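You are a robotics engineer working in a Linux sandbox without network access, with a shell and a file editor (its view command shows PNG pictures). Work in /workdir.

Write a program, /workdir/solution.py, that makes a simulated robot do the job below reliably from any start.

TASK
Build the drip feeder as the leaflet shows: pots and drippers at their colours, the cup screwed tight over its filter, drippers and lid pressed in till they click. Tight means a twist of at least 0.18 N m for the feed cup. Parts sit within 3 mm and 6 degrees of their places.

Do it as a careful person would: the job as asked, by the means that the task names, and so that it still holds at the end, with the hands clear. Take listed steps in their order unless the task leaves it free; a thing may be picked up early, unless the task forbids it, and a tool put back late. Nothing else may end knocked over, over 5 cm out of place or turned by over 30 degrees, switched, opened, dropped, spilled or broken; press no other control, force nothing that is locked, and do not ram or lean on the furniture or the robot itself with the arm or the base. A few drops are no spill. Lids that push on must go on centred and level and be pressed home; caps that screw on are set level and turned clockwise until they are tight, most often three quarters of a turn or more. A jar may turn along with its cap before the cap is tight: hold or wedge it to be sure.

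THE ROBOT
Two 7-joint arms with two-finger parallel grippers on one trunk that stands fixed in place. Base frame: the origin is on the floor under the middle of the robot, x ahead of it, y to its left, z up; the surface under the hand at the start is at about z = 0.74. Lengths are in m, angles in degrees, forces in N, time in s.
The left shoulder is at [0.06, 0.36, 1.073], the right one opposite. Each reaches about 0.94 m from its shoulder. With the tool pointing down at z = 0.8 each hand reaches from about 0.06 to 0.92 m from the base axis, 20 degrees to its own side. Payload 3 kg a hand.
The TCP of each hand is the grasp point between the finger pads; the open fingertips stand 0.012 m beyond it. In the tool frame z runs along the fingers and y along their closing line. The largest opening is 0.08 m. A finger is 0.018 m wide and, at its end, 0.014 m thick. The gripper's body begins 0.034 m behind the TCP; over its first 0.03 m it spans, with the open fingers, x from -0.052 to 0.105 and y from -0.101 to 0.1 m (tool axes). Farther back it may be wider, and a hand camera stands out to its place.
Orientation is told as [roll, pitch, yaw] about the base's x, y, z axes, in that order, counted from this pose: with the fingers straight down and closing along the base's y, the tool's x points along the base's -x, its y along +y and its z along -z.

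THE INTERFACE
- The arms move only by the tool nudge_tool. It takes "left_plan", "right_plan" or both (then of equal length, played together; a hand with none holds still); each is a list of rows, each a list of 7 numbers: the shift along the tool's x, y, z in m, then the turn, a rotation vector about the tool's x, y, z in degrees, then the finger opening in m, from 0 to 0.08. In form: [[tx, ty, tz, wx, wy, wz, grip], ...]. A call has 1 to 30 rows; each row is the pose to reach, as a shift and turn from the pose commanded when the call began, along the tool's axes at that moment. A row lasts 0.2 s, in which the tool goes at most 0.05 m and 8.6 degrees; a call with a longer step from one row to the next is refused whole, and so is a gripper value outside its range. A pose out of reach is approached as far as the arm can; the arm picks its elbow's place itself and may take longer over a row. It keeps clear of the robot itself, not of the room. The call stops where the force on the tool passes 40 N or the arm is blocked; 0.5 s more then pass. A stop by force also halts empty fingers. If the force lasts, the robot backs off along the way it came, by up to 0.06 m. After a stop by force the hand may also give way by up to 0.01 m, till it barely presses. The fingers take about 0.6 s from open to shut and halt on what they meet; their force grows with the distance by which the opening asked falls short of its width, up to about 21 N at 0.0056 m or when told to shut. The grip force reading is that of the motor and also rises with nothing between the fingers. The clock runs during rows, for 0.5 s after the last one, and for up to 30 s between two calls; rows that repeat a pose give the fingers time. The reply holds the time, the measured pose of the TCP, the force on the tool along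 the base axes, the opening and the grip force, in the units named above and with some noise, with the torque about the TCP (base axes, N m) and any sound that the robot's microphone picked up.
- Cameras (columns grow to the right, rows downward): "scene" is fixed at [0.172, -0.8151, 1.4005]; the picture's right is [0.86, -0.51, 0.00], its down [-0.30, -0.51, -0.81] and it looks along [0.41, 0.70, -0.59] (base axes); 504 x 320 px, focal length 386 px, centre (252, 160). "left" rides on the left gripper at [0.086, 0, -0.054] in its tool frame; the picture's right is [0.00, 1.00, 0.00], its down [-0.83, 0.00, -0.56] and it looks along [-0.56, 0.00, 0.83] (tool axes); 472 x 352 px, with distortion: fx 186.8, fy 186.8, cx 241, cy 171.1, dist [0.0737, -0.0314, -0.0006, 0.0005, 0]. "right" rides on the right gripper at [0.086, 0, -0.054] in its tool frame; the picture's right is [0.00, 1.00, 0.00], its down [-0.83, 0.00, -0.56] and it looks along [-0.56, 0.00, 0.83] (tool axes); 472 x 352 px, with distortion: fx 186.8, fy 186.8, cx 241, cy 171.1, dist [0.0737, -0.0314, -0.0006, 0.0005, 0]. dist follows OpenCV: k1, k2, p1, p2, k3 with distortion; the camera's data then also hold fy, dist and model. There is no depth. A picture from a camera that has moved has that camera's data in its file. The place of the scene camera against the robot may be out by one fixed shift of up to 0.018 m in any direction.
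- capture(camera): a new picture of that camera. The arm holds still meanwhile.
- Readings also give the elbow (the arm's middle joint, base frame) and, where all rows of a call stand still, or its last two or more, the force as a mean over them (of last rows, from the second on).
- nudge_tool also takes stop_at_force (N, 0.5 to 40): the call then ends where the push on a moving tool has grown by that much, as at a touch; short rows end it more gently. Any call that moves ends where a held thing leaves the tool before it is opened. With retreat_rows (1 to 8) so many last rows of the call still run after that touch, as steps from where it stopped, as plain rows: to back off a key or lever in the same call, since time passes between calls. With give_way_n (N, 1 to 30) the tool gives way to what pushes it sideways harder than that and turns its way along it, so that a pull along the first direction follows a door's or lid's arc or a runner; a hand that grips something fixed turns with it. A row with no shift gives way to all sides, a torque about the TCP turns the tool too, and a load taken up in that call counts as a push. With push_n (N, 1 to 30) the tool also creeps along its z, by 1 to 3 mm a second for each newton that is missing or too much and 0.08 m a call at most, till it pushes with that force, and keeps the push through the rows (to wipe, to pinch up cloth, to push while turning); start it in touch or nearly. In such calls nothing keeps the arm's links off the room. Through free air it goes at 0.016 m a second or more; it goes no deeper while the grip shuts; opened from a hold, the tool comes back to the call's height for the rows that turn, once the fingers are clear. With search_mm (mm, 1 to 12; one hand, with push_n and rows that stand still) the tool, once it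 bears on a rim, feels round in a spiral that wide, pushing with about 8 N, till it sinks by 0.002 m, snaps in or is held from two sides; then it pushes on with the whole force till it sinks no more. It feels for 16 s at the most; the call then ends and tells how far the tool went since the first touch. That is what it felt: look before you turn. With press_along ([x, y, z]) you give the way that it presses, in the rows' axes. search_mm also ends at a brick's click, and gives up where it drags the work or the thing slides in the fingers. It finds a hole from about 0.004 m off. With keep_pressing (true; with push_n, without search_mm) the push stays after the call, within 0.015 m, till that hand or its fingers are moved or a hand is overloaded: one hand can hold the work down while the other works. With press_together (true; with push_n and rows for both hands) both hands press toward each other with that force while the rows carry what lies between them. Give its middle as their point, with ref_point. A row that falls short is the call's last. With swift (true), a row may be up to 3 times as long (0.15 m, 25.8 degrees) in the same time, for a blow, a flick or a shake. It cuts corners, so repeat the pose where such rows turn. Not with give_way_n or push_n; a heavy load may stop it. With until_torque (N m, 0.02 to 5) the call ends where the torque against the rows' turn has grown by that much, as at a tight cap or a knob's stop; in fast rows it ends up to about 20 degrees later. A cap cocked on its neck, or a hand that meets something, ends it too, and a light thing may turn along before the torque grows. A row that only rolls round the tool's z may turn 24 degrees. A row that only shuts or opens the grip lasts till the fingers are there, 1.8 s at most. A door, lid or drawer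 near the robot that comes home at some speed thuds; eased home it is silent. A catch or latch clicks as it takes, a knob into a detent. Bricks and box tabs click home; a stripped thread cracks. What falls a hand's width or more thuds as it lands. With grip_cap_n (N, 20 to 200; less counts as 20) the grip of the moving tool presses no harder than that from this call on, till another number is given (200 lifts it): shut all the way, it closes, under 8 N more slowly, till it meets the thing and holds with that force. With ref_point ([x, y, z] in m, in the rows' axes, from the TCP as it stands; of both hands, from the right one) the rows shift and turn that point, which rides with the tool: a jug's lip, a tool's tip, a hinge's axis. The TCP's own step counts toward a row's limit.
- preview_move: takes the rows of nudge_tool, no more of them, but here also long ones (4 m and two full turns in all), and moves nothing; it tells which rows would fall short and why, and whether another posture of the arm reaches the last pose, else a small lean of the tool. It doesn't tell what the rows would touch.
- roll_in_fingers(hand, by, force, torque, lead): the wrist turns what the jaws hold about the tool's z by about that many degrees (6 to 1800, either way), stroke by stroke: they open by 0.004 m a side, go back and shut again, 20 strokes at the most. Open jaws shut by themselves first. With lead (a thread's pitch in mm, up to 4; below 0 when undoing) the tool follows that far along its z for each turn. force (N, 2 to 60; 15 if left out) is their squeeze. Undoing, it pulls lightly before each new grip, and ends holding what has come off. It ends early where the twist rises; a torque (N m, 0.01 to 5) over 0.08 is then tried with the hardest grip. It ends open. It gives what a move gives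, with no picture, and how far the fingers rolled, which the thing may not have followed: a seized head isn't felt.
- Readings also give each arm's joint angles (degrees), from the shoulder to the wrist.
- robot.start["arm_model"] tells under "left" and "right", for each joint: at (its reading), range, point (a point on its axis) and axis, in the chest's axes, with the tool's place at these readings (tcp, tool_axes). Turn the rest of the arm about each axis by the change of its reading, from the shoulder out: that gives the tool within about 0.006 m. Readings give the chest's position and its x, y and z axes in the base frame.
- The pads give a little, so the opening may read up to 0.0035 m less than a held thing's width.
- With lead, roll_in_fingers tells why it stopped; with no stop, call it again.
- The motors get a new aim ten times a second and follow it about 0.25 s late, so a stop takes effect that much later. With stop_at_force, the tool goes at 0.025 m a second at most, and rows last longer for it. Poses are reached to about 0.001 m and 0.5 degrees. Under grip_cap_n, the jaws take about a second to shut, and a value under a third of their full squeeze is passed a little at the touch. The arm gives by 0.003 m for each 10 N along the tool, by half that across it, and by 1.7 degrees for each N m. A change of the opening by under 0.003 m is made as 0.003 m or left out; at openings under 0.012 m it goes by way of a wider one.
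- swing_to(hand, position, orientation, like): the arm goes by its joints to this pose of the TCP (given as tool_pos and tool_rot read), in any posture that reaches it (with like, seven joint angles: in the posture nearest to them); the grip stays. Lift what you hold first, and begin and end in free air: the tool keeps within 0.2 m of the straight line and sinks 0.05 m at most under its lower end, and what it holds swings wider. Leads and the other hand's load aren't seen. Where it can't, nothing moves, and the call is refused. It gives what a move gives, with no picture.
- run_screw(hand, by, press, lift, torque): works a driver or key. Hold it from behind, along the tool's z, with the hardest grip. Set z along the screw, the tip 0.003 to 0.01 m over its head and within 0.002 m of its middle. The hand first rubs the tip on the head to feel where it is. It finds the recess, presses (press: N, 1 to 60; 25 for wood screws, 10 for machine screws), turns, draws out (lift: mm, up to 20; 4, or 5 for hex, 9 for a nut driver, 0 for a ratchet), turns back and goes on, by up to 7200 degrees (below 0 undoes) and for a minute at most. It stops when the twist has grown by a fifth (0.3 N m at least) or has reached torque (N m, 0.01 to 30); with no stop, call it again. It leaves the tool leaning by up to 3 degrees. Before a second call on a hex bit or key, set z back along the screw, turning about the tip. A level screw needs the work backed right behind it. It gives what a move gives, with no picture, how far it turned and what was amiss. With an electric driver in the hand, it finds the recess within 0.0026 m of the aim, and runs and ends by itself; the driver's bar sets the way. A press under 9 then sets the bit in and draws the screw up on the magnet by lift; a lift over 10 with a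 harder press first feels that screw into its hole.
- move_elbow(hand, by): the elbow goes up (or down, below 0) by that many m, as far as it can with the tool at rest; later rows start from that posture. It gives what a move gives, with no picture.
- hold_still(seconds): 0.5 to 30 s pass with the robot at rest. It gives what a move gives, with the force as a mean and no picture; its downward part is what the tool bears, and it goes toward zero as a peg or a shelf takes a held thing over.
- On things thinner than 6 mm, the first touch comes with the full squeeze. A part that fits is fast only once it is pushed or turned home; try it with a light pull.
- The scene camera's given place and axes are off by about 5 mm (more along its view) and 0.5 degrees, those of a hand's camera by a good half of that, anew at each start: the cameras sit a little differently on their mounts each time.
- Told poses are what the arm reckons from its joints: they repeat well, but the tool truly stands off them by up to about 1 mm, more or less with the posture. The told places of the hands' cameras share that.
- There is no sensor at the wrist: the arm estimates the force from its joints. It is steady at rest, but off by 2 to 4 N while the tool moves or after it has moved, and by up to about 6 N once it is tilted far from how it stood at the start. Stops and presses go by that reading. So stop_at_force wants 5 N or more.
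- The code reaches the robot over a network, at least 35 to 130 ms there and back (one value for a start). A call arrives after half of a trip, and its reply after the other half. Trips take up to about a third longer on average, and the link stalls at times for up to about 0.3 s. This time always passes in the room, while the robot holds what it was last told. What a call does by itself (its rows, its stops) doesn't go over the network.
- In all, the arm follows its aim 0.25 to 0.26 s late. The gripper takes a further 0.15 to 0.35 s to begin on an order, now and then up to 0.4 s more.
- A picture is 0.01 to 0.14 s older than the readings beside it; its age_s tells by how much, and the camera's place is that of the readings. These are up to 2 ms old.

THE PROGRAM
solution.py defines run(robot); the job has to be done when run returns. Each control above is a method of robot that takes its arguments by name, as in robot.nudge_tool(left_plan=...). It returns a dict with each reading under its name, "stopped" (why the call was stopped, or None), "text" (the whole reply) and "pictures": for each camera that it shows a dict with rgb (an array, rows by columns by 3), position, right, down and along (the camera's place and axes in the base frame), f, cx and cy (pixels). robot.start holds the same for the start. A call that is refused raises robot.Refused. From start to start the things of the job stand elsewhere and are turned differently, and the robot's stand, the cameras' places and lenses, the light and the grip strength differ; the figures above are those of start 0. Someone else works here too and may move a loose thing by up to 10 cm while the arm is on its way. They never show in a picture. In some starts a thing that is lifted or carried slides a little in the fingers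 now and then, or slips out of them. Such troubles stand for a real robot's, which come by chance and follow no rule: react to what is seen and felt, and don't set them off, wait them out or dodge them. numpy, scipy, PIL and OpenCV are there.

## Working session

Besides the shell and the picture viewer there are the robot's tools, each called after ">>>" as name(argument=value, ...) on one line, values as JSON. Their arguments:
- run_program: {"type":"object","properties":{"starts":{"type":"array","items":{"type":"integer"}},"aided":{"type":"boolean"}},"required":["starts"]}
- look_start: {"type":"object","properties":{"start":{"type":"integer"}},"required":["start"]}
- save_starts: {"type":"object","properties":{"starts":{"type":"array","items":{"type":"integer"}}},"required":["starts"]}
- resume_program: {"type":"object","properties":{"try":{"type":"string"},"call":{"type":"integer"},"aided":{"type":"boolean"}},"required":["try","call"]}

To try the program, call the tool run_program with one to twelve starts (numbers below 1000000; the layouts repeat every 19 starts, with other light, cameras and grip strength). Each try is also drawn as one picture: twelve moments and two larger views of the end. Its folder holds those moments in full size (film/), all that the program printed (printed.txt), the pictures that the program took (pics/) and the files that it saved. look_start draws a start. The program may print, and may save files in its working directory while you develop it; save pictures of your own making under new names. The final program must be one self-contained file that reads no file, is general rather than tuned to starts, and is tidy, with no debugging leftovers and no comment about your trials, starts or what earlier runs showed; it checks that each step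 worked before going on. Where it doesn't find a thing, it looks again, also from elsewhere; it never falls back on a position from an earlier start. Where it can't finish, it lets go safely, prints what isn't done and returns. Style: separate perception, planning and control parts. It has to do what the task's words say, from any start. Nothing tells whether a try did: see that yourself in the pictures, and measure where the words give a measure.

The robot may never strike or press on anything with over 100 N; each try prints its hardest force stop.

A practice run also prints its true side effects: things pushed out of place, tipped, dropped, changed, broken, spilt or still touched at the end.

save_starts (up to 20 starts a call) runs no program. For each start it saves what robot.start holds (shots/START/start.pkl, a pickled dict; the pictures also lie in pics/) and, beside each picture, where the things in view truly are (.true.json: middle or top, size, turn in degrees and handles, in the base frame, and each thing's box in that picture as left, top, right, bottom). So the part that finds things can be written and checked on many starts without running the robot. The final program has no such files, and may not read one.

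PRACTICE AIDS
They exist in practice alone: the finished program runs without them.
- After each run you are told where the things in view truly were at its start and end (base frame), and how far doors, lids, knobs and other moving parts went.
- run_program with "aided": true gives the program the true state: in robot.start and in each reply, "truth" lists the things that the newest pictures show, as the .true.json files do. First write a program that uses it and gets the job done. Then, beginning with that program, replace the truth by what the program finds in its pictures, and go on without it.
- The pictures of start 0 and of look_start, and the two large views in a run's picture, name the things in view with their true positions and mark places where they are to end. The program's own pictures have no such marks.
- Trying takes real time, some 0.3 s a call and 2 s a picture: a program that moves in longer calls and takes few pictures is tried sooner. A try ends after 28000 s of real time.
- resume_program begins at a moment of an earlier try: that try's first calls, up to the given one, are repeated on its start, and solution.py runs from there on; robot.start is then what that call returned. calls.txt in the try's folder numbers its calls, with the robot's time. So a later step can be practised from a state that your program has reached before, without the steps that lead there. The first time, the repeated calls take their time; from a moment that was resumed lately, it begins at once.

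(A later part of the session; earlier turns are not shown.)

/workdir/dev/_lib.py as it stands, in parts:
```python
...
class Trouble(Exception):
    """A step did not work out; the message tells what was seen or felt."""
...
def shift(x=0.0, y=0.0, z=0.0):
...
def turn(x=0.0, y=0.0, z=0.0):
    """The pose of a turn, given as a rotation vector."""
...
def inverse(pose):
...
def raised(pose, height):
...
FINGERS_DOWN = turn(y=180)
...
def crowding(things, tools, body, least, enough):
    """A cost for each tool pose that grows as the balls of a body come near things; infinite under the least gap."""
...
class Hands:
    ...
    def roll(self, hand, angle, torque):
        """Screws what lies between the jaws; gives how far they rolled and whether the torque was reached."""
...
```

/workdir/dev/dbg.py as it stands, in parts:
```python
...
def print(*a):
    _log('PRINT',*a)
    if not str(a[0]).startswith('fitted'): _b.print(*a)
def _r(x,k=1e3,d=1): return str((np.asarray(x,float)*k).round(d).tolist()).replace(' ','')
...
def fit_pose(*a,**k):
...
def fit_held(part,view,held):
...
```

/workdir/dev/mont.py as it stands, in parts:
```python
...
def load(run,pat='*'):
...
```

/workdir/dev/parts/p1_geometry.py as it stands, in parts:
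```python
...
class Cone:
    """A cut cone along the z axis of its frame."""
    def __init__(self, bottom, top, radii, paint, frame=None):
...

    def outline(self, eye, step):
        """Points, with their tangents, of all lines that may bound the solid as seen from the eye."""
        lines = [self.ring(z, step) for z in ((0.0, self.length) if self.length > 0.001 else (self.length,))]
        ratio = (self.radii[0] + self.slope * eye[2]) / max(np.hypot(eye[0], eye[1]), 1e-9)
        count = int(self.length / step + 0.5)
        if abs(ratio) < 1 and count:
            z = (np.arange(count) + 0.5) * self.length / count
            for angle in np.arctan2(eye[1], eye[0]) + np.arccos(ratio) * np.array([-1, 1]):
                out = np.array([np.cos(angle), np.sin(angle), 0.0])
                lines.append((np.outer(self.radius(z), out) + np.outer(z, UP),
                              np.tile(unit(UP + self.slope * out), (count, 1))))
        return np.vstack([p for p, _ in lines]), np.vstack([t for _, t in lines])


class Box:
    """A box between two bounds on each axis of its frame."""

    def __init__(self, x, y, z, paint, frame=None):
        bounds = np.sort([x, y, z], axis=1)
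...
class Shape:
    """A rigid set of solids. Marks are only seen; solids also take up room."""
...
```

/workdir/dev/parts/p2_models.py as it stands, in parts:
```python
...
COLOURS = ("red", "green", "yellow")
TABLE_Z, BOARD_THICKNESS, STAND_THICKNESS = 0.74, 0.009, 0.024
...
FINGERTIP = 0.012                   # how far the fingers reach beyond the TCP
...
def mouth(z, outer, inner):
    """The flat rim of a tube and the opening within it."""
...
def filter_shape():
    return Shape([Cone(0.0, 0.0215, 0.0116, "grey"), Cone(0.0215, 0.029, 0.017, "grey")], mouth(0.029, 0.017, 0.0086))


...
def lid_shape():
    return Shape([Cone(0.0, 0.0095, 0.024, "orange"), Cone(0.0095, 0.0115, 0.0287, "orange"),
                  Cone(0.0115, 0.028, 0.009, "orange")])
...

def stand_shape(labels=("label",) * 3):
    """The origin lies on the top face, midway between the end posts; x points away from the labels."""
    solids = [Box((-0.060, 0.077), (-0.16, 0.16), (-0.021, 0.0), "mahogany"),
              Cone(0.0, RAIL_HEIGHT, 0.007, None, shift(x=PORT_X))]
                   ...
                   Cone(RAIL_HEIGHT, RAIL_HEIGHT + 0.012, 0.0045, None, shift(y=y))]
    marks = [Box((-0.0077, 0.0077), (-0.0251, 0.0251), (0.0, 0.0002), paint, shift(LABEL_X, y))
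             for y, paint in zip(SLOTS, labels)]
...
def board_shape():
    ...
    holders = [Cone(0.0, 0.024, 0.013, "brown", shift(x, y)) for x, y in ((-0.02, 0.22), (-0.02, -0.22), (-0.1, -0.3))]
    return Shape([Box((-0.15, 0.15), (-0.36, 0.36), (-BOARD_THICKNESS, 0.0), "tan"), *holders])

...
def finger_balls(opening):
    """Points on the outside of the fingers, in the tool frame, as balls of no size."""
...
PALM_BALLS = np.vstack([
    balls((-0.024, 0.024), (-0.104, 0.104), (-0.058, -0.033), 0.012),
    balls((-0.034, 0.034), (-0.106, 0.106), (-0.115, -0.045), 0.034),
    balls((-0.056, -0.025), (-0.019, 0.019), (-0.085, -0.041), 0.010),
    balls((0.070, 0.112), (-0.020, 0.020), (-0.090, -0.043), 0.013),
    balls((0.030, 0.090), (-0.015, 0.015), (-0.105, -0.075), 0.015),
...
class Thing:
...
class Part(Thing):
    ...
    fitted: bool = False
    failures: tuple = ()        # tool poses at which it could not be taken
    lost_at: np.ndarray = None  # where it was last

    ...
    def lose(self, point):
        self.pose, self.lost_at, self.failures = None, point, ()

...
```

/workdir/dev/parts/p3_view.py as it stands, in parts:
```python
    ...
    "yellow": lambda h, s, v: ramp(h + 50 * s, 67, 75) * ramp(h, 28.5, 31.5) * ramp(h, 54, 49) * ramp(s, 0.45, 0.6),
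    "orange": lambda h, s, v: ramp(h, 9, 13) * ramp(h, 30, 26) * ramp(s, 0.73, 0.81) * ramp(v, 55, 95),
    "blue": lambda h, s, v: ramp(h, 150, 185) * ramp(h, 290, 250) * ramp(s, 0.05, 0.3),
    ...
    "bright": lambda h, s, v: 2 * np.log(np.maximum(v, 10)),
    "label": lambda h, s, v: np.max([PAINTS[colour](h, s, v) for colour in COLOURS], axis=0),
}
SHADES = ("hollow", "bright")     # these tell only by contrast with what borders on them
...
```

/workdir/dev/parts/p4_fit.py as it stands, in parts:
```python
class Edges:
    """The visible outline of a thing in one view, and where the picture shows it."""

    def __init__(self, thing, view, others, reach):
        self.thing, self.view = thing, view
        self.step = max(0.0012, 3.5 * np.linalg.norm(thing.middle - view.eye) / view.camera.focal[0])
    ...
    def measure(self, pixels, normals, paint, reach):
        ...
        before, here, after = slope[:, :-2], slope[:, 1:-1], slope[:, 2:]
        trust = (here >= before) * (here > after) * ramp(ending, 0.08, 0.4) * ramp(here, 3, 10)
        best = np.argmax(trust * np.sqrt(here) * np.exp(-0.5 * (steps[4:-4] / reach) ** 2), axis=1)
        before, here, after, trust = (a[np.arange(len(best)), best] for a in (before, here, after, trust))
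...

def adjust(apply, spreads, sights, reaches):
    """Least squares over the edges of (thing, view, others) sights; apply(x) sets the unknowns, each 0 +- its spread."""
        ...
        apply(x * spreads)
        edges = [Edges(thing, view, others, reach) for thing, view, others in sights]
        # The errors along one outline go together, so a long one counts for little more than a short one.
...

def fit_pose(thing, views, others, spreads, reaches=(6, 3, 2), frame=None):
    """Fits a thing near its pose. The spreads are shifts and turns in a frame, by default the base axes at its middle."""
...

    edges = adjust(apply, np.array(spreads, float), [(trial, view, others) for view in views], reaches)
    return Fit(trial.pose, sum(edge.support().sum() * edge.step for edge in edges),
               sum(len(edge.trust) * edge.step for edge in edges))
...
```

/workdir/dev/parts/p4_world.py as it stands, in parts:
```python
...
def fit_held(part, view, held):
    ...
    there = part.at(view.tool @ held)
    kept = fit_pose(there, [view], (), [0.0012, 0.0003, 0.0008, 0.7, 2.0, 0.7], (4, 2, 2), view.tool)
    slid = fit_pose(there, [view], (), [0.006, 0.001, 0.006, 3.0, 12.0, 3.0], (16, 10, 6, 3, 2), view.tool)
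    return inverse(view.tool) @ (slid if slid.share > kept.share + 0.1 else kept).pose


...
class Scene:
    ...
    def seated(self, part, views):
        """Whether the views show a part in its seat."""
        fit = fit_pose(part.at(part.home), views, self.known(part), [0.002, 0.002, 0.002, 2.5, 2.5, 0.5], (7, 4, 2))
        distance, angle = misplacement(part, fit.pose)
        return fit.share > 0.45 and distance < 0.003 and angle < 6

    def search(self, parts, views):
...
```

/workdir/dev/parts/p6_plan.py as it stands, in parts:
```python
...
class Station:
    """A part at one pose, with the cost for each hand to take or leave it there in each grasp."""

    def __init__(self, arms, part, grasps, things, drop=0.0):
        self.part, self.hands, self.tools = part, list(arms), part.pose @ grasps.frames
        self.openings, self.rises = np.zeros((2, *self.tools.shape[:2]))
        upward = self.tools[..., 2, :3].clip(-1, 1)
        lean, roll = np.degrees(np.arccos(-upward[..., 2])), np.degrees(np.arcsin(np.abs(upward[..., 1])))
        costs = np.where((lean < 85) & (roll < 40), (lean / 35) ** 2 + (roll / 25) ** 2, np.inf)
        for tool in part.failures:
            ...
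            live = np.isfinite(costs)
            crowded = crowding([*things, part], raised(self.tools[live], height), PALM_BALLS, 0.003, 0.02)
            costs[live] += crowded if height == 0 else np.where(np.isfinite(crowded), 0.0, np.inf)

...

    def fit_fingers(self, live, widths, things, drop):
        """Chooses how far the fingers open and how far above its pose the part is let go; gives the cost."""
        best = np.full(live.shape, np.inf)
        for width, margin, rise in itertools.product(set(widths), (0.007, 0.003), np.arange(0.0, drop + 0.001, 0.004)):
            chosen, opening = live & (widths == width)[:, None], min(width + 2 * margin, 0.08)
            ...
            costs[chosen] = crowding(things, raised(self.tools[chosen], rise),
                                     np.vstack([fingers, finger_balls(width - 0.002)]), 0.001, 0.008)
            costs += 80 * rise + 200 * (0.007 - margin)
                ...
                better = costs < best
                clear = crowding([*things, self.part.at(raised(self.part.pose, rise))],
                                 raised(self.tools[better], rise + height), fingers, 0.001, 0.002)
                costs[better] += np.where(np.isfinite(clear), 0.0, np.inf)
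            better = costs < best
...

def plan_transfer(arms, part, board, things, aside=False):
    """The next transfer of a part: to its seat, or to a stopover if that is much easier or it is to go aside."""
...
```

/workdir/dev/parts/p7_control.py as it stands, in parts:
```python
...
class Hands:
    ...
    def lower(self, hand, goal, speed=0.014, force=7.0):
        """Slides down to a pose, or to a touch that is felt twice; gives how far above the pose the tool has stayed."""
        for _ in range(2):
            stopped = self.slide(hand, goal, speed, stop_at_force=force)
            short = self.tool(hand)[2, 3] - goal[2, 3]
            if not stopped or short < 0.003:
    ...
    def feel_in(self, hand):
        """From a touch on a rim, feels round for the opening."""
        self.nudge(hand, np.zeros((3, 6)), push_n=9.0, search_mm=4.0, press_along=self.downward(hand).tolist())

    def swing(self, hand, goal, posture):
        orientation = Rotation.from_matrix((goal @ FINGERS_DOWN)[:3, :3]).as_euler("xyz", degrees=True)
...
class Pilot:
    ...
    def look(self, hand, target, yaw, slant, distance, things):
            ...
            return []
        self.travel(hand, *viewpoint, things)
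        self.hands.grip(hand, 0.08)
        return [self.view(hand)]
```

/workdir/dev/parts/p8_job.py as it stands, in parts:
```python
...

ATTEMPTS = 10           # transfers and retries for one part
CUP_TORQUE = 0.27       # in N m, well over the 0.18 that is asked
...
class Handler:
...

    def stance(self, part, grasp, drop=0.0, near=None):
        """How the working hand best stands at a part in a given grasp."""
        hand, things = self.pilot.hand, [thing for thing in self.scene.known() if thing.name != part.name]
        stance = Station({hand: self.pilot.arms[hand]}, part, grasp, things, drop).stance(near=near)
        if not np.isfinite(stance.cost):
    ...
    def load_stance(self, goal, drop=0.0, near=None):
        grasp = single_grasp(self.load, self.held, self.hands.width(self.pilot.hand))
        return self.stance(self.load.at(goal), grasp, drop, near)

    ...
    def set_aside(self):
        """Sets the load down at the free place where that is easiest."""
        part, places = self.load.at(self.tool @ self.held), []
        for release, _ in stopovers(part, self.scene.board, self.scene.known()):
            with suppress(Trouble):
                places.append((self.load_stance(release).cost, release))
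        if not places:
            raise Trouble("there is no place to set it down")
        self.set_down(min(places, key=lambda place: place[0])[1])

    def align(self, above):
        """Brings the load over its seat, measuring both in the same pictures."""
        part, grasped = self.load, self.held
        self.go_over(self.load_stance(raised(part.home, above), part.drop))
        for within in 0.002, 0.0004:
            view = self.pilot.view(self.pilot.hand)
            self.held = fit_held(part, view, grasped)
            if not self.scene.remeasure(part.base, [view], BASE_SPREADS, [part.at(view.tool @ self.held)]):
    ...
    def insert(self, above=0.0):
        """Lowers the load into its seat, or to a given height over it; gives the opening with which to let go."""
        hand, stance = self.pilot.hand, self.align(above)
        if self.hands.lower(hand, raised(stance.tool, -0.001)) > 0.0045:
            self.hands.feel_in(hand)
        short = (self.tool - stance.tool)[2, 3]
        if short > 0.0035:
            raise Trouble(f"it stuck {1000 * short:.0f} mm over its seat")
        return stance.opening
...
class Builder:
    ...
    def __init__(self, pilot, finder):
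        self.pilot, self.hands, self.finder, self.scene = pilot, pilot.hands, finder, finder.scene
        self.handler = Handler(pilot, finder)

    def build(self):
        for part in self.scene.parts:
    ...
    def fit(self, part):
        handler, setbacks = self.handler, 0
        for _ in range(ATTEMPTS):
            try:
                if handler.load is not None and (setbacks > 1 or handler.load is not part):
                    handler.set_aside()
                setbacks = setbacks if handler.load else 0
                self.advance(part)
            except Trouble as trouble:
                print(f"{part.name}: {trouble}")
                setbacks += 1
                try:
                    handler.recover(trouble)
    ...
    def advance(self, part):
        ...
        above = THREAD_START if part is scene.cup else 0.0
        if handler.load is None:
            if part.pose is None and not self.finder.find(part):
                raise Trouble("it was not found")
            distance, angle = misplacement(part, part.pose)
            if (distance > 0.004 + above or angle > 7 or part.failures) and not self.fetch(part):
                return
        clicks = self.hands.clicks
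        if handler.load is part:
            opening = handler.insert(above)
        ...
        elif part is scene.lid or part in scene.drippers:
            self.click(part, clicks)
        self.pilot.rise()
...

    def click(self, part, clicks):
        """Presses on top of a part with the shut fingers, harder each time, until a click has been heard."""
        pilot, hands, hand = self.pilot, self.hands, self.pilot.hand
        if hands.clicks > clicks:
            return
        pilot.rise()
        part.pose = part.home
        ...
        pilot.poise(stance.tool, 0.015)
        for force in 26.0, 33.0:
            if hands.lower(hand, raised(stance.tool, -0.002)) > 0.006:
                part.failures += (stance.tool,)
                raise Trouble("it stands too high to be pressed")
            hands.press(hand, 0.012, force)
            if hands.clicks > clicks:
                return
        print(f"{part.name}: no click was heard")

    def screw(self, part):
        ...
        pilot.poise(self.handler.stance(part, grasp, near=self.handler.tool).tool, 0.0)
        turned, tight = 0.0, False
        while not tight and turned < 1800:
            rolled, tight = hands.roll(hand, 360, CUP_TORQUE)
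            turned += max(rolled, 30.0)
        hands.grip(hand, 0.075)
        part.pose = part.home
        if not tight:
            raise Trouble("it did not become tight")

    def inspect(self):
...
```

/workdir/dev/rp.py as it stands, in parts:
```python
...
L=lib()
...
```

View /workdir/view/m.png

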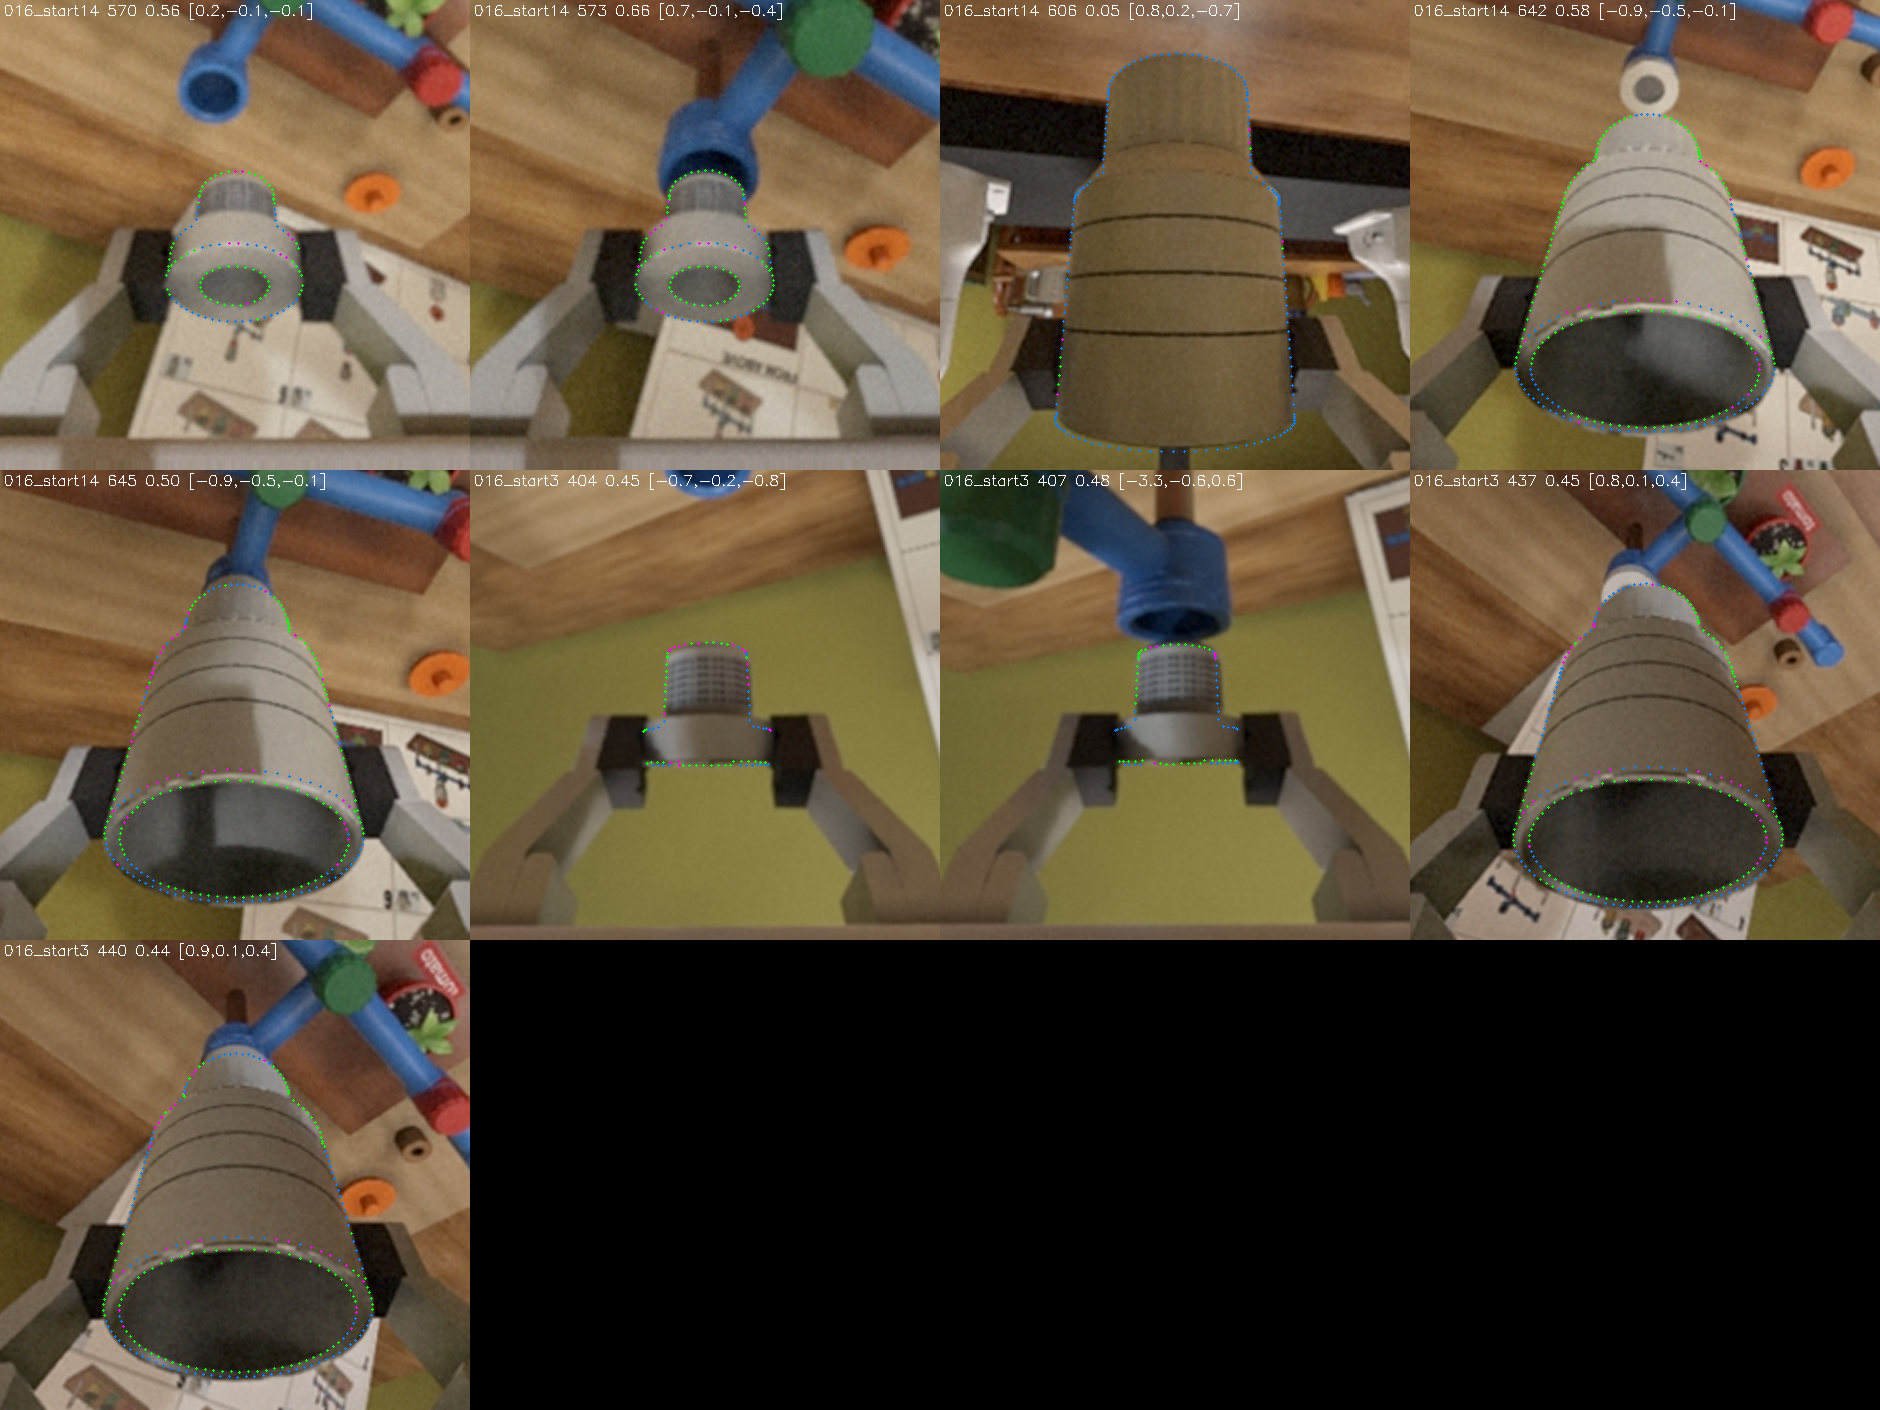

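```bash
cd /workdir/dev; export OMP_NUM_THREADS=1 OPENBLAS_NUM_THREADS=1; cat > ed.py <<'E'
def sub(f,*pairs):
    p='/workdir/dev/parts/'+f if f[0]=='p' else f; s=open(p).read()
    for a,b in zip(pairs[::2],pairs[1::2]):
        assert s.count(a)==1,(f,s.count(a),a[:70]); s=s.replace(a,b)
    open(p,'w').write(s)
E
python3 - <<'E'
from ed import sub
sub('p1_geometry.py','''    def outline(self, eye, step):
        points, tangents = [], []
        for axis, one, other in itertools.product(range(3), (-1, 1), (-1, 1)):
            count = int(2 * self.half[axis] / step)
            corner = np.roll([0, one, other], axis) * self.half
            if count and (self.half[2] > 0.0005 or corner[2] > 0):
                tangent = np.eye(3)[axis]
                points.append(corner + np.outer((np.arange(count) - (count - 1) / 2) * step, tangent))
                tangents.append(np.tile(tangent, (count, 1)))
        return np.vstack(points or [np.zeros((0, 3))]), np.vstack(tangents or [np.zeros((0, 3))])
''','''    def outline(self, eye, step):
        points, tangents = [], []
        for axis, one, other in itertools.product(range(3), (-1, 1), (-1, 1)):
            count, tangent = int(2 * self.half[axis] / step), np.eye(3)[axis]
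            corner = np.roll([0, one, other], axis) * self.half
            points.append(corner + np.outer((np.arange(count) - (count - 1) / 2) * step, tangent))
            tangents.append(np.tile(tangent, (count, 1)))
        return np.vstack(points), np.vstack(tangents)


class Slab(Box):
    """A box of which only the top edges show clearly, for the lower ones merge with its shadow."""

    def outline(self, eye, step):
        points, tangents = super().outline(eye, step)
        top = points[:, 2] > self.half[2] - 1e-9
        return points[top], tangents[top]
''')
sub('p2_models.py','solids = [Box((-0.060, 0.077), (-0.16, 0.16), (-0.021, 0.0), "mahogany")','solids = [Slab((-0.060, 0.077), (-0.16, 0.16), (-STAND_THICKNESS, 0.0), "mahogany")',
 'marks = [Box((-0.0077','marks = [Slab((-0.0077','Shape([Box((-0.15, 0.15)','Shape([Slab((-0.15, 0.15)','def stand_shape(labels=("label",) * 3):','def stand_shape(labels):',
 '''    return Shape([Cone(0.0, 0.0215, 0.0116, "grey"), Cone(0.0215, 0.029, 0.017, "grey")], mouth(0.029, 0.017, 0.0086))''','''    return Shape([Cone(0.0, 0.019, 0.0114, "grey"), Cone(0.019, 0.029, 0.017, "grey")], mouth(0.029, 0.017, 0.0086))''',
 'Cone(0.0, 0.0095, 0.024, "orange")','Cone(0.0, 0.0095, (0.0232, 0.0245), "orange")')
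sub('p3_view.py','''    "label": lambda h, s, v: np.max([PAINTS[colour](h, s, v) for colour in COLOURS], axis=0),
''','','''ramp(h, 30, 26) * ramp(s, 0.73, 0.81) * ramp(v, 55, 95),''','''ramp(h, 30, 26) * np.maximum(
        ramp(s, 0.73, 0.81) * ramp(v, 55, 95), ramp(s * v, 85, 110) * ramp(h, 27, 24)),''')
sub('p4_fit.py','def __init__(self, thing, view, others, reach):\n        self.thing, self.view = thing, view','def __init__(self, thing, view, others, reach, bare=0.0):\n        self.thing, self.view, self.bare = thing, view, bare',
 '"""The visible outline of a thing in one view, and where the picture shows it."""','"""The visible outline of a thing in one view, and where the picture shows it.\n\n    An edge is trusted as far as the thing\'s paint ends at it; a strong one is trusted by `bare` even without that.\n    """',
 '''        trust = (here >= before) * (here > after) * ramp(ending, 0.08, 0.4) * ramp(here, 3, 10)
''','''        trust = np.maximum(ramp(ending, 0.08, 0.4) * ramp(here, 3, 10), self.bare * ramp(here, 5, 15))
        trust *= (here >= before) * (here > after)
''','def adjust(apply, spreads, sights, reaches):','def adjust(apply, spreads, sights, reaches, bare=0.0):','Edges(thing, view, others, reach) for','Edges(thing, view, others, reach, bare) for',
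 'reaches=(6, 3, 2), frame=None):','reaches=(6, 3, 2), frame=None, bare=0.0):','for view in views], reaches)\n    return Fit','for view in views], reaches, bare)\n    return Fit')
E
python3 r1.py > /tmp/b.txt; paste <(cut -c1-52 /tmp/a.txt) <(cut -c15-100 /tmp/b.txt) | awk 'NR%2==1 || /rail/' | head -50
```

```text
016_start14	
   74 1 r  pot 0.93 0.54 [-0.6,-0.8,-0.3] [-0.6,-0.8	 0.93 0.52 [-0.6,-0.9,-0.3] [-0.6,-0.9,-0.3] [-0.6,-0.9,-0.3] 0.14
   111 1 r  pot 0.92 1.11 [-1.2,0.3,-0.4] [-1.2,0.4,	t 0.97 0.89 [-1.2,0.4,-0.4] [-1.2,0.4,-0.4] [-1.2,0.4,-0.4] 0.03
   145 1 r  pot 0.71 0.81 [-1.4,0.7,-0.3] [-1.4,0.8,	t 0.79 0.65 [-1.2,0.8,-0.4] [-1.2,0.8,-0.4] [-1.2,0.8,-0.4] -0.02
   177 1 r rail 0.76 0.52 [-5.7,-1.3,-0.5] [-5.7,-1.	l 0.82 0.28 [-1.7,-1.3,-0.4] [-1.6,-1.2,-0.4] [-1.7,-1.3,-0.4] -0.14
   180 1 r rail 0.71 0.49 [-6.4,-0.9,-0.1] [-1.9,-0.	l 0.79 0.34 [-1.6,-0.9,-0.0] [-1.5,-0.9,-0.0] [-1.6,-0.9,-0.0] -0.0
   191 1 r rail 0.85 0.57 [-4.8,-0.8,-0.3] [-4.8,-0.	l 0.80 0.38 [-1.1,-0.9,-0.2] [-1.1,-0.9,-0.2] [-1.1,-0.9,-0.2] -0.08
   194 1 r rail 0.76 0.52 [-6.0,-0.4,-0.3] [-6.0,-0.	l 0.81 0.32 [-1.6,-0.5,-0.2] [-1.6,-0.5,-0.2] [-1.6,-0.5,-0.2] 0.02
   232 1 r rail 0.81 0.57 [-5.0,-1.1,-0.2] [-5.0,-1.	l 0.77 0.36 [-1.2,-1.0,0.0] [-1.1,-1.0,0.0] [-1.2,-1.0,0.0] -0.12
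   235 1 r rail 0.71 0.50 [-6.1,-1.0,-0.2] [-1.6,-0.	l 0.80 0.34 [-1.3,-0.9,-0.1] [-1.2,-0.9,-0.1] [-1.3,-0.9,-0.2] -0.03
   247 1 r rail 0.85 0.58 [-5.1,-1.0,-0.2] [-5.1,-1.	l 0.80 0.37 [-1.4,-0.9,0.1] [-1.4,-0.9,0.1] [-1.4,-0.9,0.0] -0.13
   250 1 r rail 0.78 0.53 [-5.8,-0.6,-0.4] [-4.2,-1.	l 0.79 0.31 [-1.7,-0.6,-0.4] [-1.7,-0.6,-0.4] [-1.7,-0.6,-0.4] -0.01
   287 1 r rail 0.83 0.57 [-5.1,-0.9,-0.4] [-5.1,-0.	l 0.79 0.37 [-1.2,-0.9,-0.3] [-1.1,-0.9,-0.2] [-1.2,-0.9,-0.3] -0.17
   290 1 r rail 0.75 0.53 [-6.3,-1.1,-0.3] [-3.9,-1.	l 0.79 0.34 [-1.4,-1.0,-0.2] [-1.4,-1.0,-0.2] [-1.4,-1.0,-0.2] -0.01
   300 1 r rail 0.81 0.56 [-5.1,-1.0,-0.3] [-5.1,-0.	l 0.79 0.38 [-1.2,-0.9,-0.1] [-1.2,-0.9,-0.1] [-1.2,-1.0,-0.1] -0.08
   303 1 r rail 0.75 0.50 [-5.9,-0.9,-0.4] [-1.7,-0.	l 0.81 0.32 [-1.5,-0.8,-0.4] [-1.5,-0.8,-0.4] [-1.5,-0.9,-0.4] -0.03
   342 1 r rail 0.92 1.08 [-0.8,-0.3,-0.2] [-0.8,-0.	l 1.00 0.82 [-0.8,-0.2,-0.2] [-0.8,-0.2,-0.2] [-0.8,-0.2,-0.2] -0.05
   345 1 r rail 0.87 1.04 [-0.7,0.2,-0.4] [-0.7,0.2,	l 0.98 0.82 [-0.8,0.2,-0.4] [-0.8,0.2,-0.4] [-0.8,0.2,-0.4] 0.03
016_start3	
   75 1 r  pot 0.85 0.49 [0.2,-0.7,-0.6] [0.1,-0.6,-	 0.85 0.49 [0.2,-0.8,-0.6] [0.2,-0.7,-0.6] [0.1,-0.7,-0.6] 0.17
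   115 1 r  pot 0.85 0.99 [-0.7,0.5,-0.4] [-0.7,0.5,	t 0.96 0.85 [-0.9,0.5,-0.3] [-0.9,0.5,-0.3] [-0.9,0.5,-0.3] 0.01
   147 1 r  pot 0.63 0.62 [-0.6,0.7,-0.1] [-0.6,0.7,	t 0.73 0.55 [-0.5,0.8,-0.2] [-0.5,0.8,-0.2] [-0.5,0.8,-0.2] -0.07
   179 1 r rail 0.57 0.58 [-1.9,1.4,-0.2] [-1.9,1.4,	l 0.62 0.43 [-1.7,1.5,-0.2] [-1.6,1.5,-0.2] [-1.7,1.4,-0.2] 0.34
   182 1 r rail 0.56 0.56 [-2.6,1.3,-0.6] [-2.6,1.3,	l 0.63 0.41 [-2.4,1.2,-0.6] [-2.4,1.2,-0.6] [-2.5,1.2,-0.6] 0.06
   548 4 r lid 0.62 1.76 [1.1,0.3,-0.2] [1.1,0.3,-0.	 0.78 1.33 [0.8,0.2,-0.3] [0.8,0.3,-0.3] [0.8,0.3,-0.3] 0.35
   67 1 l  pot 0.82 0.79 [1.8,-1.8,-0.5] [1.8,-1.8,-	 0.87 0.69 [1.8,-0.5,-0.0] [1.8,-0.5,-0.0] [1.8,-0.5,-0.0] 0.11
   89 3 l lid 0.75 2.93 [1.4,-0.9,-0.3] [1.4,-0.9,-0	0.83 2.52 [1.3,-0.8,-0.3] [1.3,-0.8,-0.3] [1.3,-0.8,-0.3] 0.08
   115 1 r  pot 0.82 0.55 [-0.4,1.7,0.0] [-0.4,1.7,0	t 0.81 0.55 [-0.4,1.7,0.1] [-0.4,1.7,0.1] [-0.4,1.7,0.1] -0.02
   182 1 r  pot 0.79 0.72 [1.3,2.2,-0.4] [1.3,2.2,-0	t 0.83 0.61 [1.2,1.3,-0.0] [1.2,1.3,-0.0] [1.2,1.3,-0.0] 0.02
   216 1 r rail 0.79 0.43 [0.0,1.6,0.1] [0.1,1.6,0.1	l 0.77 0.42 [0.1,1.6,0.1] [0.1,1.6,0.1] [0.1,1.6,0.1] -0.52
   219 1 r rail 0.85 0.57 [0.1,1.1,0.1] [0.1,1.1,0.1	l 0.86 0.57 [0.1,1.1,0.1] [0.1,1.1,0.1] [0.1,1.1,0.1] -0.49
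016_start6	
   72 1 l  pot 0.68 0.55 [2.4,-1.8,0.3] [2.4,-1.8,0.	 0.80 0.51 [2.6,-0.3,0.7] [2.6,-0.3,0.7] [2.5,-0.4,0.7] 0.04
   136 1 l  pot 0.69 0.65 [1.3,-2.1,-0.2] [1.3,-2.1,	t 0.76 0.58 [1.2,-0.6,0.3] [1.2,-0.5,0.3] [1.2,-0.6,0.3] -0.02
   160 3 l lid 0.71 2.72 [0.9,-0.7,0.1] [0.9,-0.7,0.	 0.78 2.33 [0.7,-0.6,0.0] [0.7,-0.6,0.0] [0.7,-0.6,0.0] 0.09
   188 1 l  pot 0.72 0.60 [1.3,-1.6,0.5] [1.3,-1.5,0	t 0.83 0.55 [1.3,-0.7,0.8] [1.3,-0.7,0.8] [1.3,-0.7,0.8] 0.05
   233 1 l  pot 0.70 0.64 [1.3,-2.3,-0.1] [1.3,-2.3,	t 0.77 0.58 [1.2,-0.9,0.4] [1.2,-0.8,0.4] [1.2,-0.9,0.4] -0.01
   249 1 l  pot 0.71 0.64 [2.4,-2.0,0.2] [2.4,-2.0,0	t 0.76 0.57 [2.3,-0.9,0.5] [2.3,-0.9,0.5] [2.3,-0.9,0.5] 0.11
   273 3 l lid 0.72 2.75 [1.0,-0.9,0.1] [1.0,-0.9,0.	 0.78 2.33 [0.9,-0.8,0.1] [0.9,-0.8,0.1] [0.9,-0.8,0.1] 0.08
   337 1 l  pot 0.64 0.52 [1.1,-2.1,0.5] [1.1,-1.3,0	t 0.78 0.50 [1.2,-0.8,0.9] [1.2,-0.8,0.9] [1.2,-0.8,0.9] 0.1
   382 1 l  pot 0.72 0.67 [1.1,-2.7,-0.1] [1.1,-2.7,	t 0.79 0.60 [1.1,-1.0,0.4] [1.1,-1.0,0.5] [1.1,-1.0,0.4] 0.07
   404 3 l lid 0.72 2.77 [1.0,-0.9,0.1] [1.0,-0.9,0.	 0.78 2.34 [0.8,-0.7,0.1] [0.8,-0.7,0.1] [0.8,-0.8,0.1] 0.06
```

```bash
cd /workdir/dev; export OMP_NUM_THREADS=1 OPENBLAS_NUM_THREADS=1; python3 - <<'E'
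from ed import sub
sub('p2_models.py','''    failures: tuple = ()        # tool poses at which it could not be taken
''','''    failures: tuple = ()        # tool poses at which it could not be taken or fitted
''','self.pose, self.lost_at, self.failures = None, point, ()','self.pose, self.lost_at = None, point')
sub('p4_world.py','''    kept = fit_pose(there, [view], (), [0.0012, 0.0003, 0.0008, 0.7, 2.0, 0.7], (4, 2, 2), view.tool)
    slid = fit_pose(there, [view], (), [0.006, 0.001, 0.006, 3.0, 12.0, 3.0], (16, 10, 6, 3, 2), view.tool)
    return inverse(view.tool) @ (slid if slid.share > kept.share + 0.1 else kept).pose
''','''    kept = fit_pose(there, [view], (), [0.0008, 0.0002, 0.0005, 0.4, 0.4, 0.4], (4, 2, 2), view.tool, 0.5)
    slid = fit_pose(there, [view], (), [0.006, 0.001, 0.006, 3.0, 12.0, 3.0], (16, 10, 6, 3, 2), view.tool, 0.5)
    return inverse(view.tool) @ (slid if slid.share > max(kept.share + 0.12, 0.45) else kept).pose
''','''        """Whether the views show a part in its seat."""
        fit = fit_pose(part.at(part.home), views, self.known(part), [0.002, 0.002, 0.002, 2.5, 2.5, 0.5], (7, 4, 2))
        distance, angle = misplacement(part, fit.pose)
        return fit.share > 0.45 and distance < 0.003 and angle < 6
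''','''        """Whether the views show a part in its seat; how deep it sits there is felt rather than seen."""
        fit = fit_pose(part.at(part.home), views, self.known(part), [0.001, 0.001, 0.0002, 0.5, 0.5, 0.3], (5, 3, 2))
        return fit.share > 0.4 and misplacement(part, fit.pose)[0] < 0.003
''')
sub('p6_plan.py','''    """A part at one pose, with the cost for each hand to take or leave it there in each grasp."""

    def __init__(self, arms, part, grasps, things, drop=0.0):
        self.part, self.hands, self.tools = part, list(arms), part.pose @ grasps.frames
''','''    """A part at one pose, with the cost for each hand to take or leave it there in each grasp.

    A grasp that has been chosen already is given slack: it may have that much less room, and is known to suit the part.
    """

    def __init__(self, arms, part, grasps, things, drop=0.0, slack=0.0):
        self.part, self.hands, self.tools, self.slack = part, list(arms), part.pose @ grasps.frames, slack
''','''            crowded = crowding([*things, part], raised(self.tools[live], height), PALM_BALLS, 0.003, 0.02)
''','''            crowded = crowding(things + self.own(0.0), raised(self.tools[live], height), PALM_BALLS, 0.003 - slack, 0.02)
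''','''    def fit_fingers(self''','''    def own(self, rise):
        return [] if self.slack else [self.part.at(raised(self.part.pose, rise))]

    def fit_fingers(self''','''        best = np.full(live.shape, np.inf)
        for width''','''        best, least = np.full(live.shape, np.inf), 0.001 - self.slack
        for width''','finger_balls(width - 0.002)]), 0.001, 0.008)','finger_balls(width - 0.002)]), least, 0.008)',
'''                clear = crowding([*things, self.part.at(raised(self.part.pose, rise))],
                                 raised(self.tools[better], rise + height), fingers, 0.001, 0.002)
''','''                clear = crowding(things + self.own(rise), raised(self.tools[better], rise + height), fingers, least, 0.002)
''','''def plan_transfer(arms''','''def plain_releases(part, held, board, things):
    """Poses on the table for a held part with the tool straight down, however the part then leans."""
    for spot, yaw in itertools.product(free_spots(part, board, things, 3), (0, 60, -60)):
        tool = shift(*spot) @ turn(z=yaw) @ FINGERS_DOWN
        yield raised(tool @ held, TABLE_Z - min(part.at(tool @ held).heights[0], spot[2] - FINGERTIP - 0.002))


def plan_transfer(arms''')
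sub('p7_control.py','''        """Slides down to a pose, or to a touch that is felt twice; gives how far above the pose the tool has stayed."""
        for _ in range(2):
            stopped = self.slide(hand, goal, speed, stop_at_force=force)
''','''        """Slides down to a pose, or to a touch that resists a firmer push too; gives how far above the tool stayed."""
        for pace, push in (speed, force), (0.005, force + 5.0):
            stopped = self.slide(hand, goal, pace, stop_at_force=push)
''','search_mm=4.0','search_mm=3.5','''    def swing(self''','''    def probe(self, hand, goal, height):
        """Comes down from a height at places round a goal, without any turn, until nothing stops the tool there."""
        for x, y in (0.002, 0.0), (-0.002, 0.0), (0.0, 0.002), (0.0, -0.002), (0.004, 0.0), (-0.004, 0.0):
            self.move(hand, raised(self.tool(hand), height - (self.tool(hand) - goal)[2, 3]), 0.03)
            self.move(hand, shift(x, y, height) @ goal, 0.03, 0.0005)
            if self.lower(hand, shift(x, y) @ goal) < 0.0035:
                return

    def swing(self''','''        self.travel(hand, *viewpoint, things)
        self.hands.grip(hand, 0.08)
        return [self.view(hand)]
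''','''        with suppress(Trouble):
            self.travel(hand, *viewpoint, things)
            self.hands.grip(hand, 0.08)
            return [self.view(hand)]
        return []
''')
sub('p8_job.py','''    def stance(self, part, grasp, drop=0.0, near=None):''','''    def stance(self, part, grasp, drop=0.0, near=None, slack=0.001):''',
'things, drop).stance(near=near)','things, drop, slack).stance(near=near)','return self.stance(self.load.at(goal), grasp, drop, near)','return self.stance(self.load.at(goal), grasp, drop, near, 0.003)',
'''        part, places = self.load.at(self.tool @ self.held), []
        for release, _ in stopovers(part, self.scene.board, self.scene.known()):
            with suppress(Trouble):
                places.append((self.load_stance(release).cost, release))
''','''        part, board, things, places = self.load.at(self.tool @ self.held), self.scene.board, self.scene.known(), []
        releases = [(0.0, release) for release, _ in stopovers(part, board, things)]
        for cost, release in releases + [(10.0, release) for release in plain_releases(part, self.held, board, things)]:
            with suppress(Trouble):
                places.append((cost + self.load_stance(release).cost, release))
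''','''        part, grasped = self.load, self.held
''','''        part = self.load
''','fit_held(part, view, grasped)','fit_held(part, view, self.held)',
'''        hand, stance = self.pilot.hand, self.align(above)
        if self.hands.lower(hand, raised(stance.tool, -0.001)) > 0.0045:
            self.hands.feel_in(hand)
        short = (self.tool - stance.tool)[2, 3]
        if short > 0.0035:
            raise''','''        part, hand, stance = self.load, self.pilot.hand, self.align(above)
        goal, clicks = raised(stance.tool, -0.001), self.hands.clicks
        if self.hands.lower(hand, goal) > 0.0045 and self.hands.clicks == clicks:
            if part.round:
                self.hands.feel_in(hand)
            else:
                self.hands.probe(hand, goal, part.depth + 0.005)
        short = (self.tool - stance.tool)[2, 3]
        if short > 0.0035 and self.hands.clicks == clicks:
            part.failures += (stance.tool,)
            raise''',
'''        self.handler = Handler(pilot, finder)
''','''        self.handler = Handler(pilot, finder)
        self.clicks, self.turned = 0, 0.0       # the clicks before the present part; how far the cup has been screwed on
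''','''        handler, setbacks = self.handler, 0
        for _ in range(ATTEMPTS):
            try:
''','''        handler, setbacks, self.clicks = self.handler, 0, self.hands.clicks
        for _ in range(ATTEMPTS):
            if handler.load is None and part.pose is None and not self.finder.find(part):
                raise Trouble(f"the {part.name} was not found")
            try:
''','''        if handler.load is None:
            if part.pose is None and not self.finder.find(part):
                raise Trouble("it was not found")
            distance, angle = misplacement(part, part.pose)
            if (distance > 0.004 + above or angle > 7 or part.failures) and not self.fetch(part):
                return
        clicks = self.hands.clicks
''','''        if handler.load is None:
            distance, angle = misplacement(part, part.pose)
            if (distance > 0.004 + above or angle > 7) and not self.fetch(part):
                return
''','''                if handler.load is not None and (setbacks > 1 or handler.load is not part):
                    handler.set_aside()
                setbacks = setbacks if handler.load else 0
                self.advance(part)
''','''                setbacks = setbacks if handler.load else 0
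                if handler.load is not None and (setbacks > 1 or handler.load is not part):
                    handler.set_aside()
                else:
                    self.advance(part)
''','self.click(part, clicks)','self.click(part)','''    def click(self, part, clicks):''','''    def click(self, part):''','''        if hands.clicks > clicks:
            return
        pilot.rise()''','''        if hands.clicks > self.clicks:
            return
        pilot.rise()''','''        for force in 26.0, 33.0:
            if hands.lower(hand, raised(stance.tool, -0.002)) > 0.006:
                part.failures += (stance.tool,)
                raise Trouble("it stands too high to be pressed")
            hands.press(hand, 0.012, force)
            if hands.clicks > clicks:
                return
''','''        for force in 28.0, 33.0, 37.0:
            if hands.lower(hand, raised(stance.tool, -0.002)) > 0.006:
                part.lose(part.middle)
                raise Trouble("it stands too high to be pressed")
            hands.press(hand, force / 2500, force)
            if hands.clicks > self.clicks:
                return
''','ATTEMPTS = 10 ','ATTEMPTS = 14 ','''        turned, tight = 0.0, False
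        while not tight and turned < 1800:
            rolled, tight = hands.roll(hand, 360, CUP_TORQUE)
            turned += max(rolled, 30.0)
        hands.grip(hand, 0.075)
        part.pose = part.home
        if not tight:
            raise Trouble("it did not become tight")
''','''        tight, most = False, self.turned + 1440
        while not tight and self.turned < most:
            rolled, tight = hands.roll(hand, 360, CUP_TORQUE)
            self.turned += max(rolled, 30.0)
        hands.grip(hand, 0.075)
        part.pose = part.home
        if not tight:
            part.lose(part.middle)
            raise Trouble("it did not become tight")
''')
sub('/workdir/dev/dbg.py',"if not str(a[0]).startswith('fitted'): _b.print(*a)","if not str(a[0]).startswith('fitted'): _b.print(*a)")
E
cat > r4.py <<'E'
from rp import *
import sys
for R in runs(*sys.argv[1].split(',')):
    for e in R.rec:
        if e['kind']=='seat':
            t,vs,o=R.get(e); sp=[0.001, 0.001, 0.0002, 0.5, 0.5, 0.3]; out=[]
            for d in ((0,0,0),(.008,0,0),(0,.008,0),(0,0,.012)):
                f=L.fit_pose(t.at(L.shift(*d)@t.pose),vs,o,sp,(5,3,2)); out.append(f"{f.share:.2f}/{1e3*np.linalg.norm(t.at(f.pose).middle-t.middle-d):.1f}")
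            print(R.name[4:],t.name,len(vs),*out)
E
python3 r4.py '016*' | sort -k2,3 | awk '{printf "%-58s%s",$0,(NR%3?"":"\n")}'; ./mk.sh
```

```text
start14 cup 1 0.82/0.7 0.82/8.4 0.82/7.3 0.26/1.2         start3 cup 1 0.87/0.1 0.86/7.6 0.87/7.4 0.35/3.7          start3 cup 4 0.51/1.2 0.53/7.3 0.50/8.8 0.21/2.5          
start14 filter 1 0.88/1.0 0.89/6.7 0.89/7.5 0.35/4.8      start3 filter 1 0.89/1.7 0.89/6.1 0.13/1.2 0.18/0.4       start14 green dripper 1 0.90/0.8 0.85/6.6 0.85/7.8 0.58/4.0
start3 green dripper 1 0.78/0.1 0.76/7.0 0.68/7.3 0.55/3.7start3 green dripper 3 0.82/0.3 0.82/7.8 0.82/7.9 0.43/0.5start3 green dripper 4 0.76/1.3 0.76/8.6 0.75/8.3 0.23/1.3
start14 green pot 1 0.90/1.0 0.55/6.4 0.91/6.5 0.61/1.2   start3 green pot 1 0.87/0.6 0.83/7.5 0.89/6.4 0.45/0.9    start3 green pot 4 0.75/0.3 0.73/6.9 0.74/7.6 0.72/1.3    
start4 green pot 1 0.73/1.1 0.69/8.7 0.68/7.4 0.53/1.1    start3 lid 1 0.89/0.3 0.88/7.6 0.87/6.6 0.37/4.3          start3 lid 4 0.86/1.3 0.87/8.4 0.87/8.9 0.21/8.8          
start14 rail 1 0.84/0.9 0.16/4.7 0.57/5.7 0.17/1.2        start3 rail 1 0.75/0.7 0.73/7.3 0.59/7.1 0.21/2.9         start4 rail 1 0.83/0.5 0.59/7.3 0.78/7.3 0.37/1.3         
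start3 rail 4 0.88/1.1 0.88/8.8 0.87/8.4 0.47/6.7         start14 red dripper 1 0.78/0.3 0.76/7.0 0.64/5.6 0.50/1.6 start3 red dripper 1 0.89/0.9 0.77/7.6 0.79/8.0 0.31/2.2  
start3 red dripper 4 0.77/0.6 0.78/8.0 0.77/8.1 0.23/0.7  start4 red dripper 1 0.74/0.5 0.74/7.3 0.73/7.6 0.43/4.4  start4 red dripper 3 0.76/0.4 0.74/7.4 0.74/7.2 0.31/0.8  
start14 red pot 1 0.53/1.1 0.53/6.7 0.44/6.7 0.53/0.2     start14 red pot 3 0.69/0.6 0.70/7.8 0.69/8.3 0.57/0.3     start3 red pot 1 0.53/0.6 0.49/7.2 0.14/6.0 0.42/1.3      
start3 red pot 3 0.69/1.2 0.70/8.0 0.70/9.0 0.53/0.7      start3 red pot 4 0.70/0.8 0.69/7.1 0.70/8.5 0.60/0.8      start4 red pot 1 0.53/1.2 0.00/0.0 0.39/3.3 0.53/2.2      
start4 red pot 3 0.66/0.5 0.66/7.7 0.66/7.4 0.52/0.5      start6 red pot 1 0.45/2.9 0.00/0.0 0.40/3.0 0.49/2.5      start6 red pot 1 0.45/3.7 0.02/1.2 0.45/4.4 0.52/0.9      
start6 red pot 1 0.47/1.9 0.47/6.5 0.45/4.1 0.62/2.3      start6 red pot 1 0.50/3.4 0.39/6.1 0.48/4.1 0.43/1.3      start6 red pot 1 0.52/3.1 0.39/6.6 0.52/5.3 0.48/0.8      
start6 red pot 1 0.57/3.4 0.00/0.3 0.56/4.7 0.46/0.8      start6 red pot 3 0.58/0.7 0.58/8.4 0.57/7.8 0.45/0.4      start6 red pot 3 0.61/1.3 0.60/8.9 0.58/7.5 0.47/1.3      
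start6 red pot 3 0.62/1.1 0.61/8.6 0.62/7.2 0.49/1.2      start6 red pot 3 0.63/1.3 0.63/8.9 0.64/7.6 0.53/1.5      start6 red pot 3 0.63/1.6 0.62/8.8 0.63/6.8 0.47/1.5      
start6 red pot 3 0.64/1.8 0.63/9.1 0.63/6.8 0.47/1.9      start14 yellow dripper 1 0.83/0.5 0.74/6.9 0.20/5.1 0.47/3.3start14 yellow dripper 3 0.77/0.7 0.77/7.8 0.75/7.0 0.35/1.7
start3 yellow dripper 1 0.76/0.5 0.73/7.5 0.69/7.3 0.60/4.3start3 yellow dripper 3 0.75/0.3 0.74/7.7 0.75/7.5 0.33/1.3start3 yellow dripper 4 0.63/1.5 0.63/8.9 0.62/8.4 0.21/1.2
start14 yellow pot 1 0.55/1.3 0.39/6.6 0.54/6.3 0.54/1.0  start3 yellow pot 1 0.58/1.4 0.05/1.3 0.60/5.9 0.47/1.0   start3 yellow pot 4 0.69/0.8 0.69/8.0 0.68/7.2 0.63/1.7   
start4 yellow pot 1 0.61/2.4 0.00/0.0 0.46/4.0 0.40/2.5   
```

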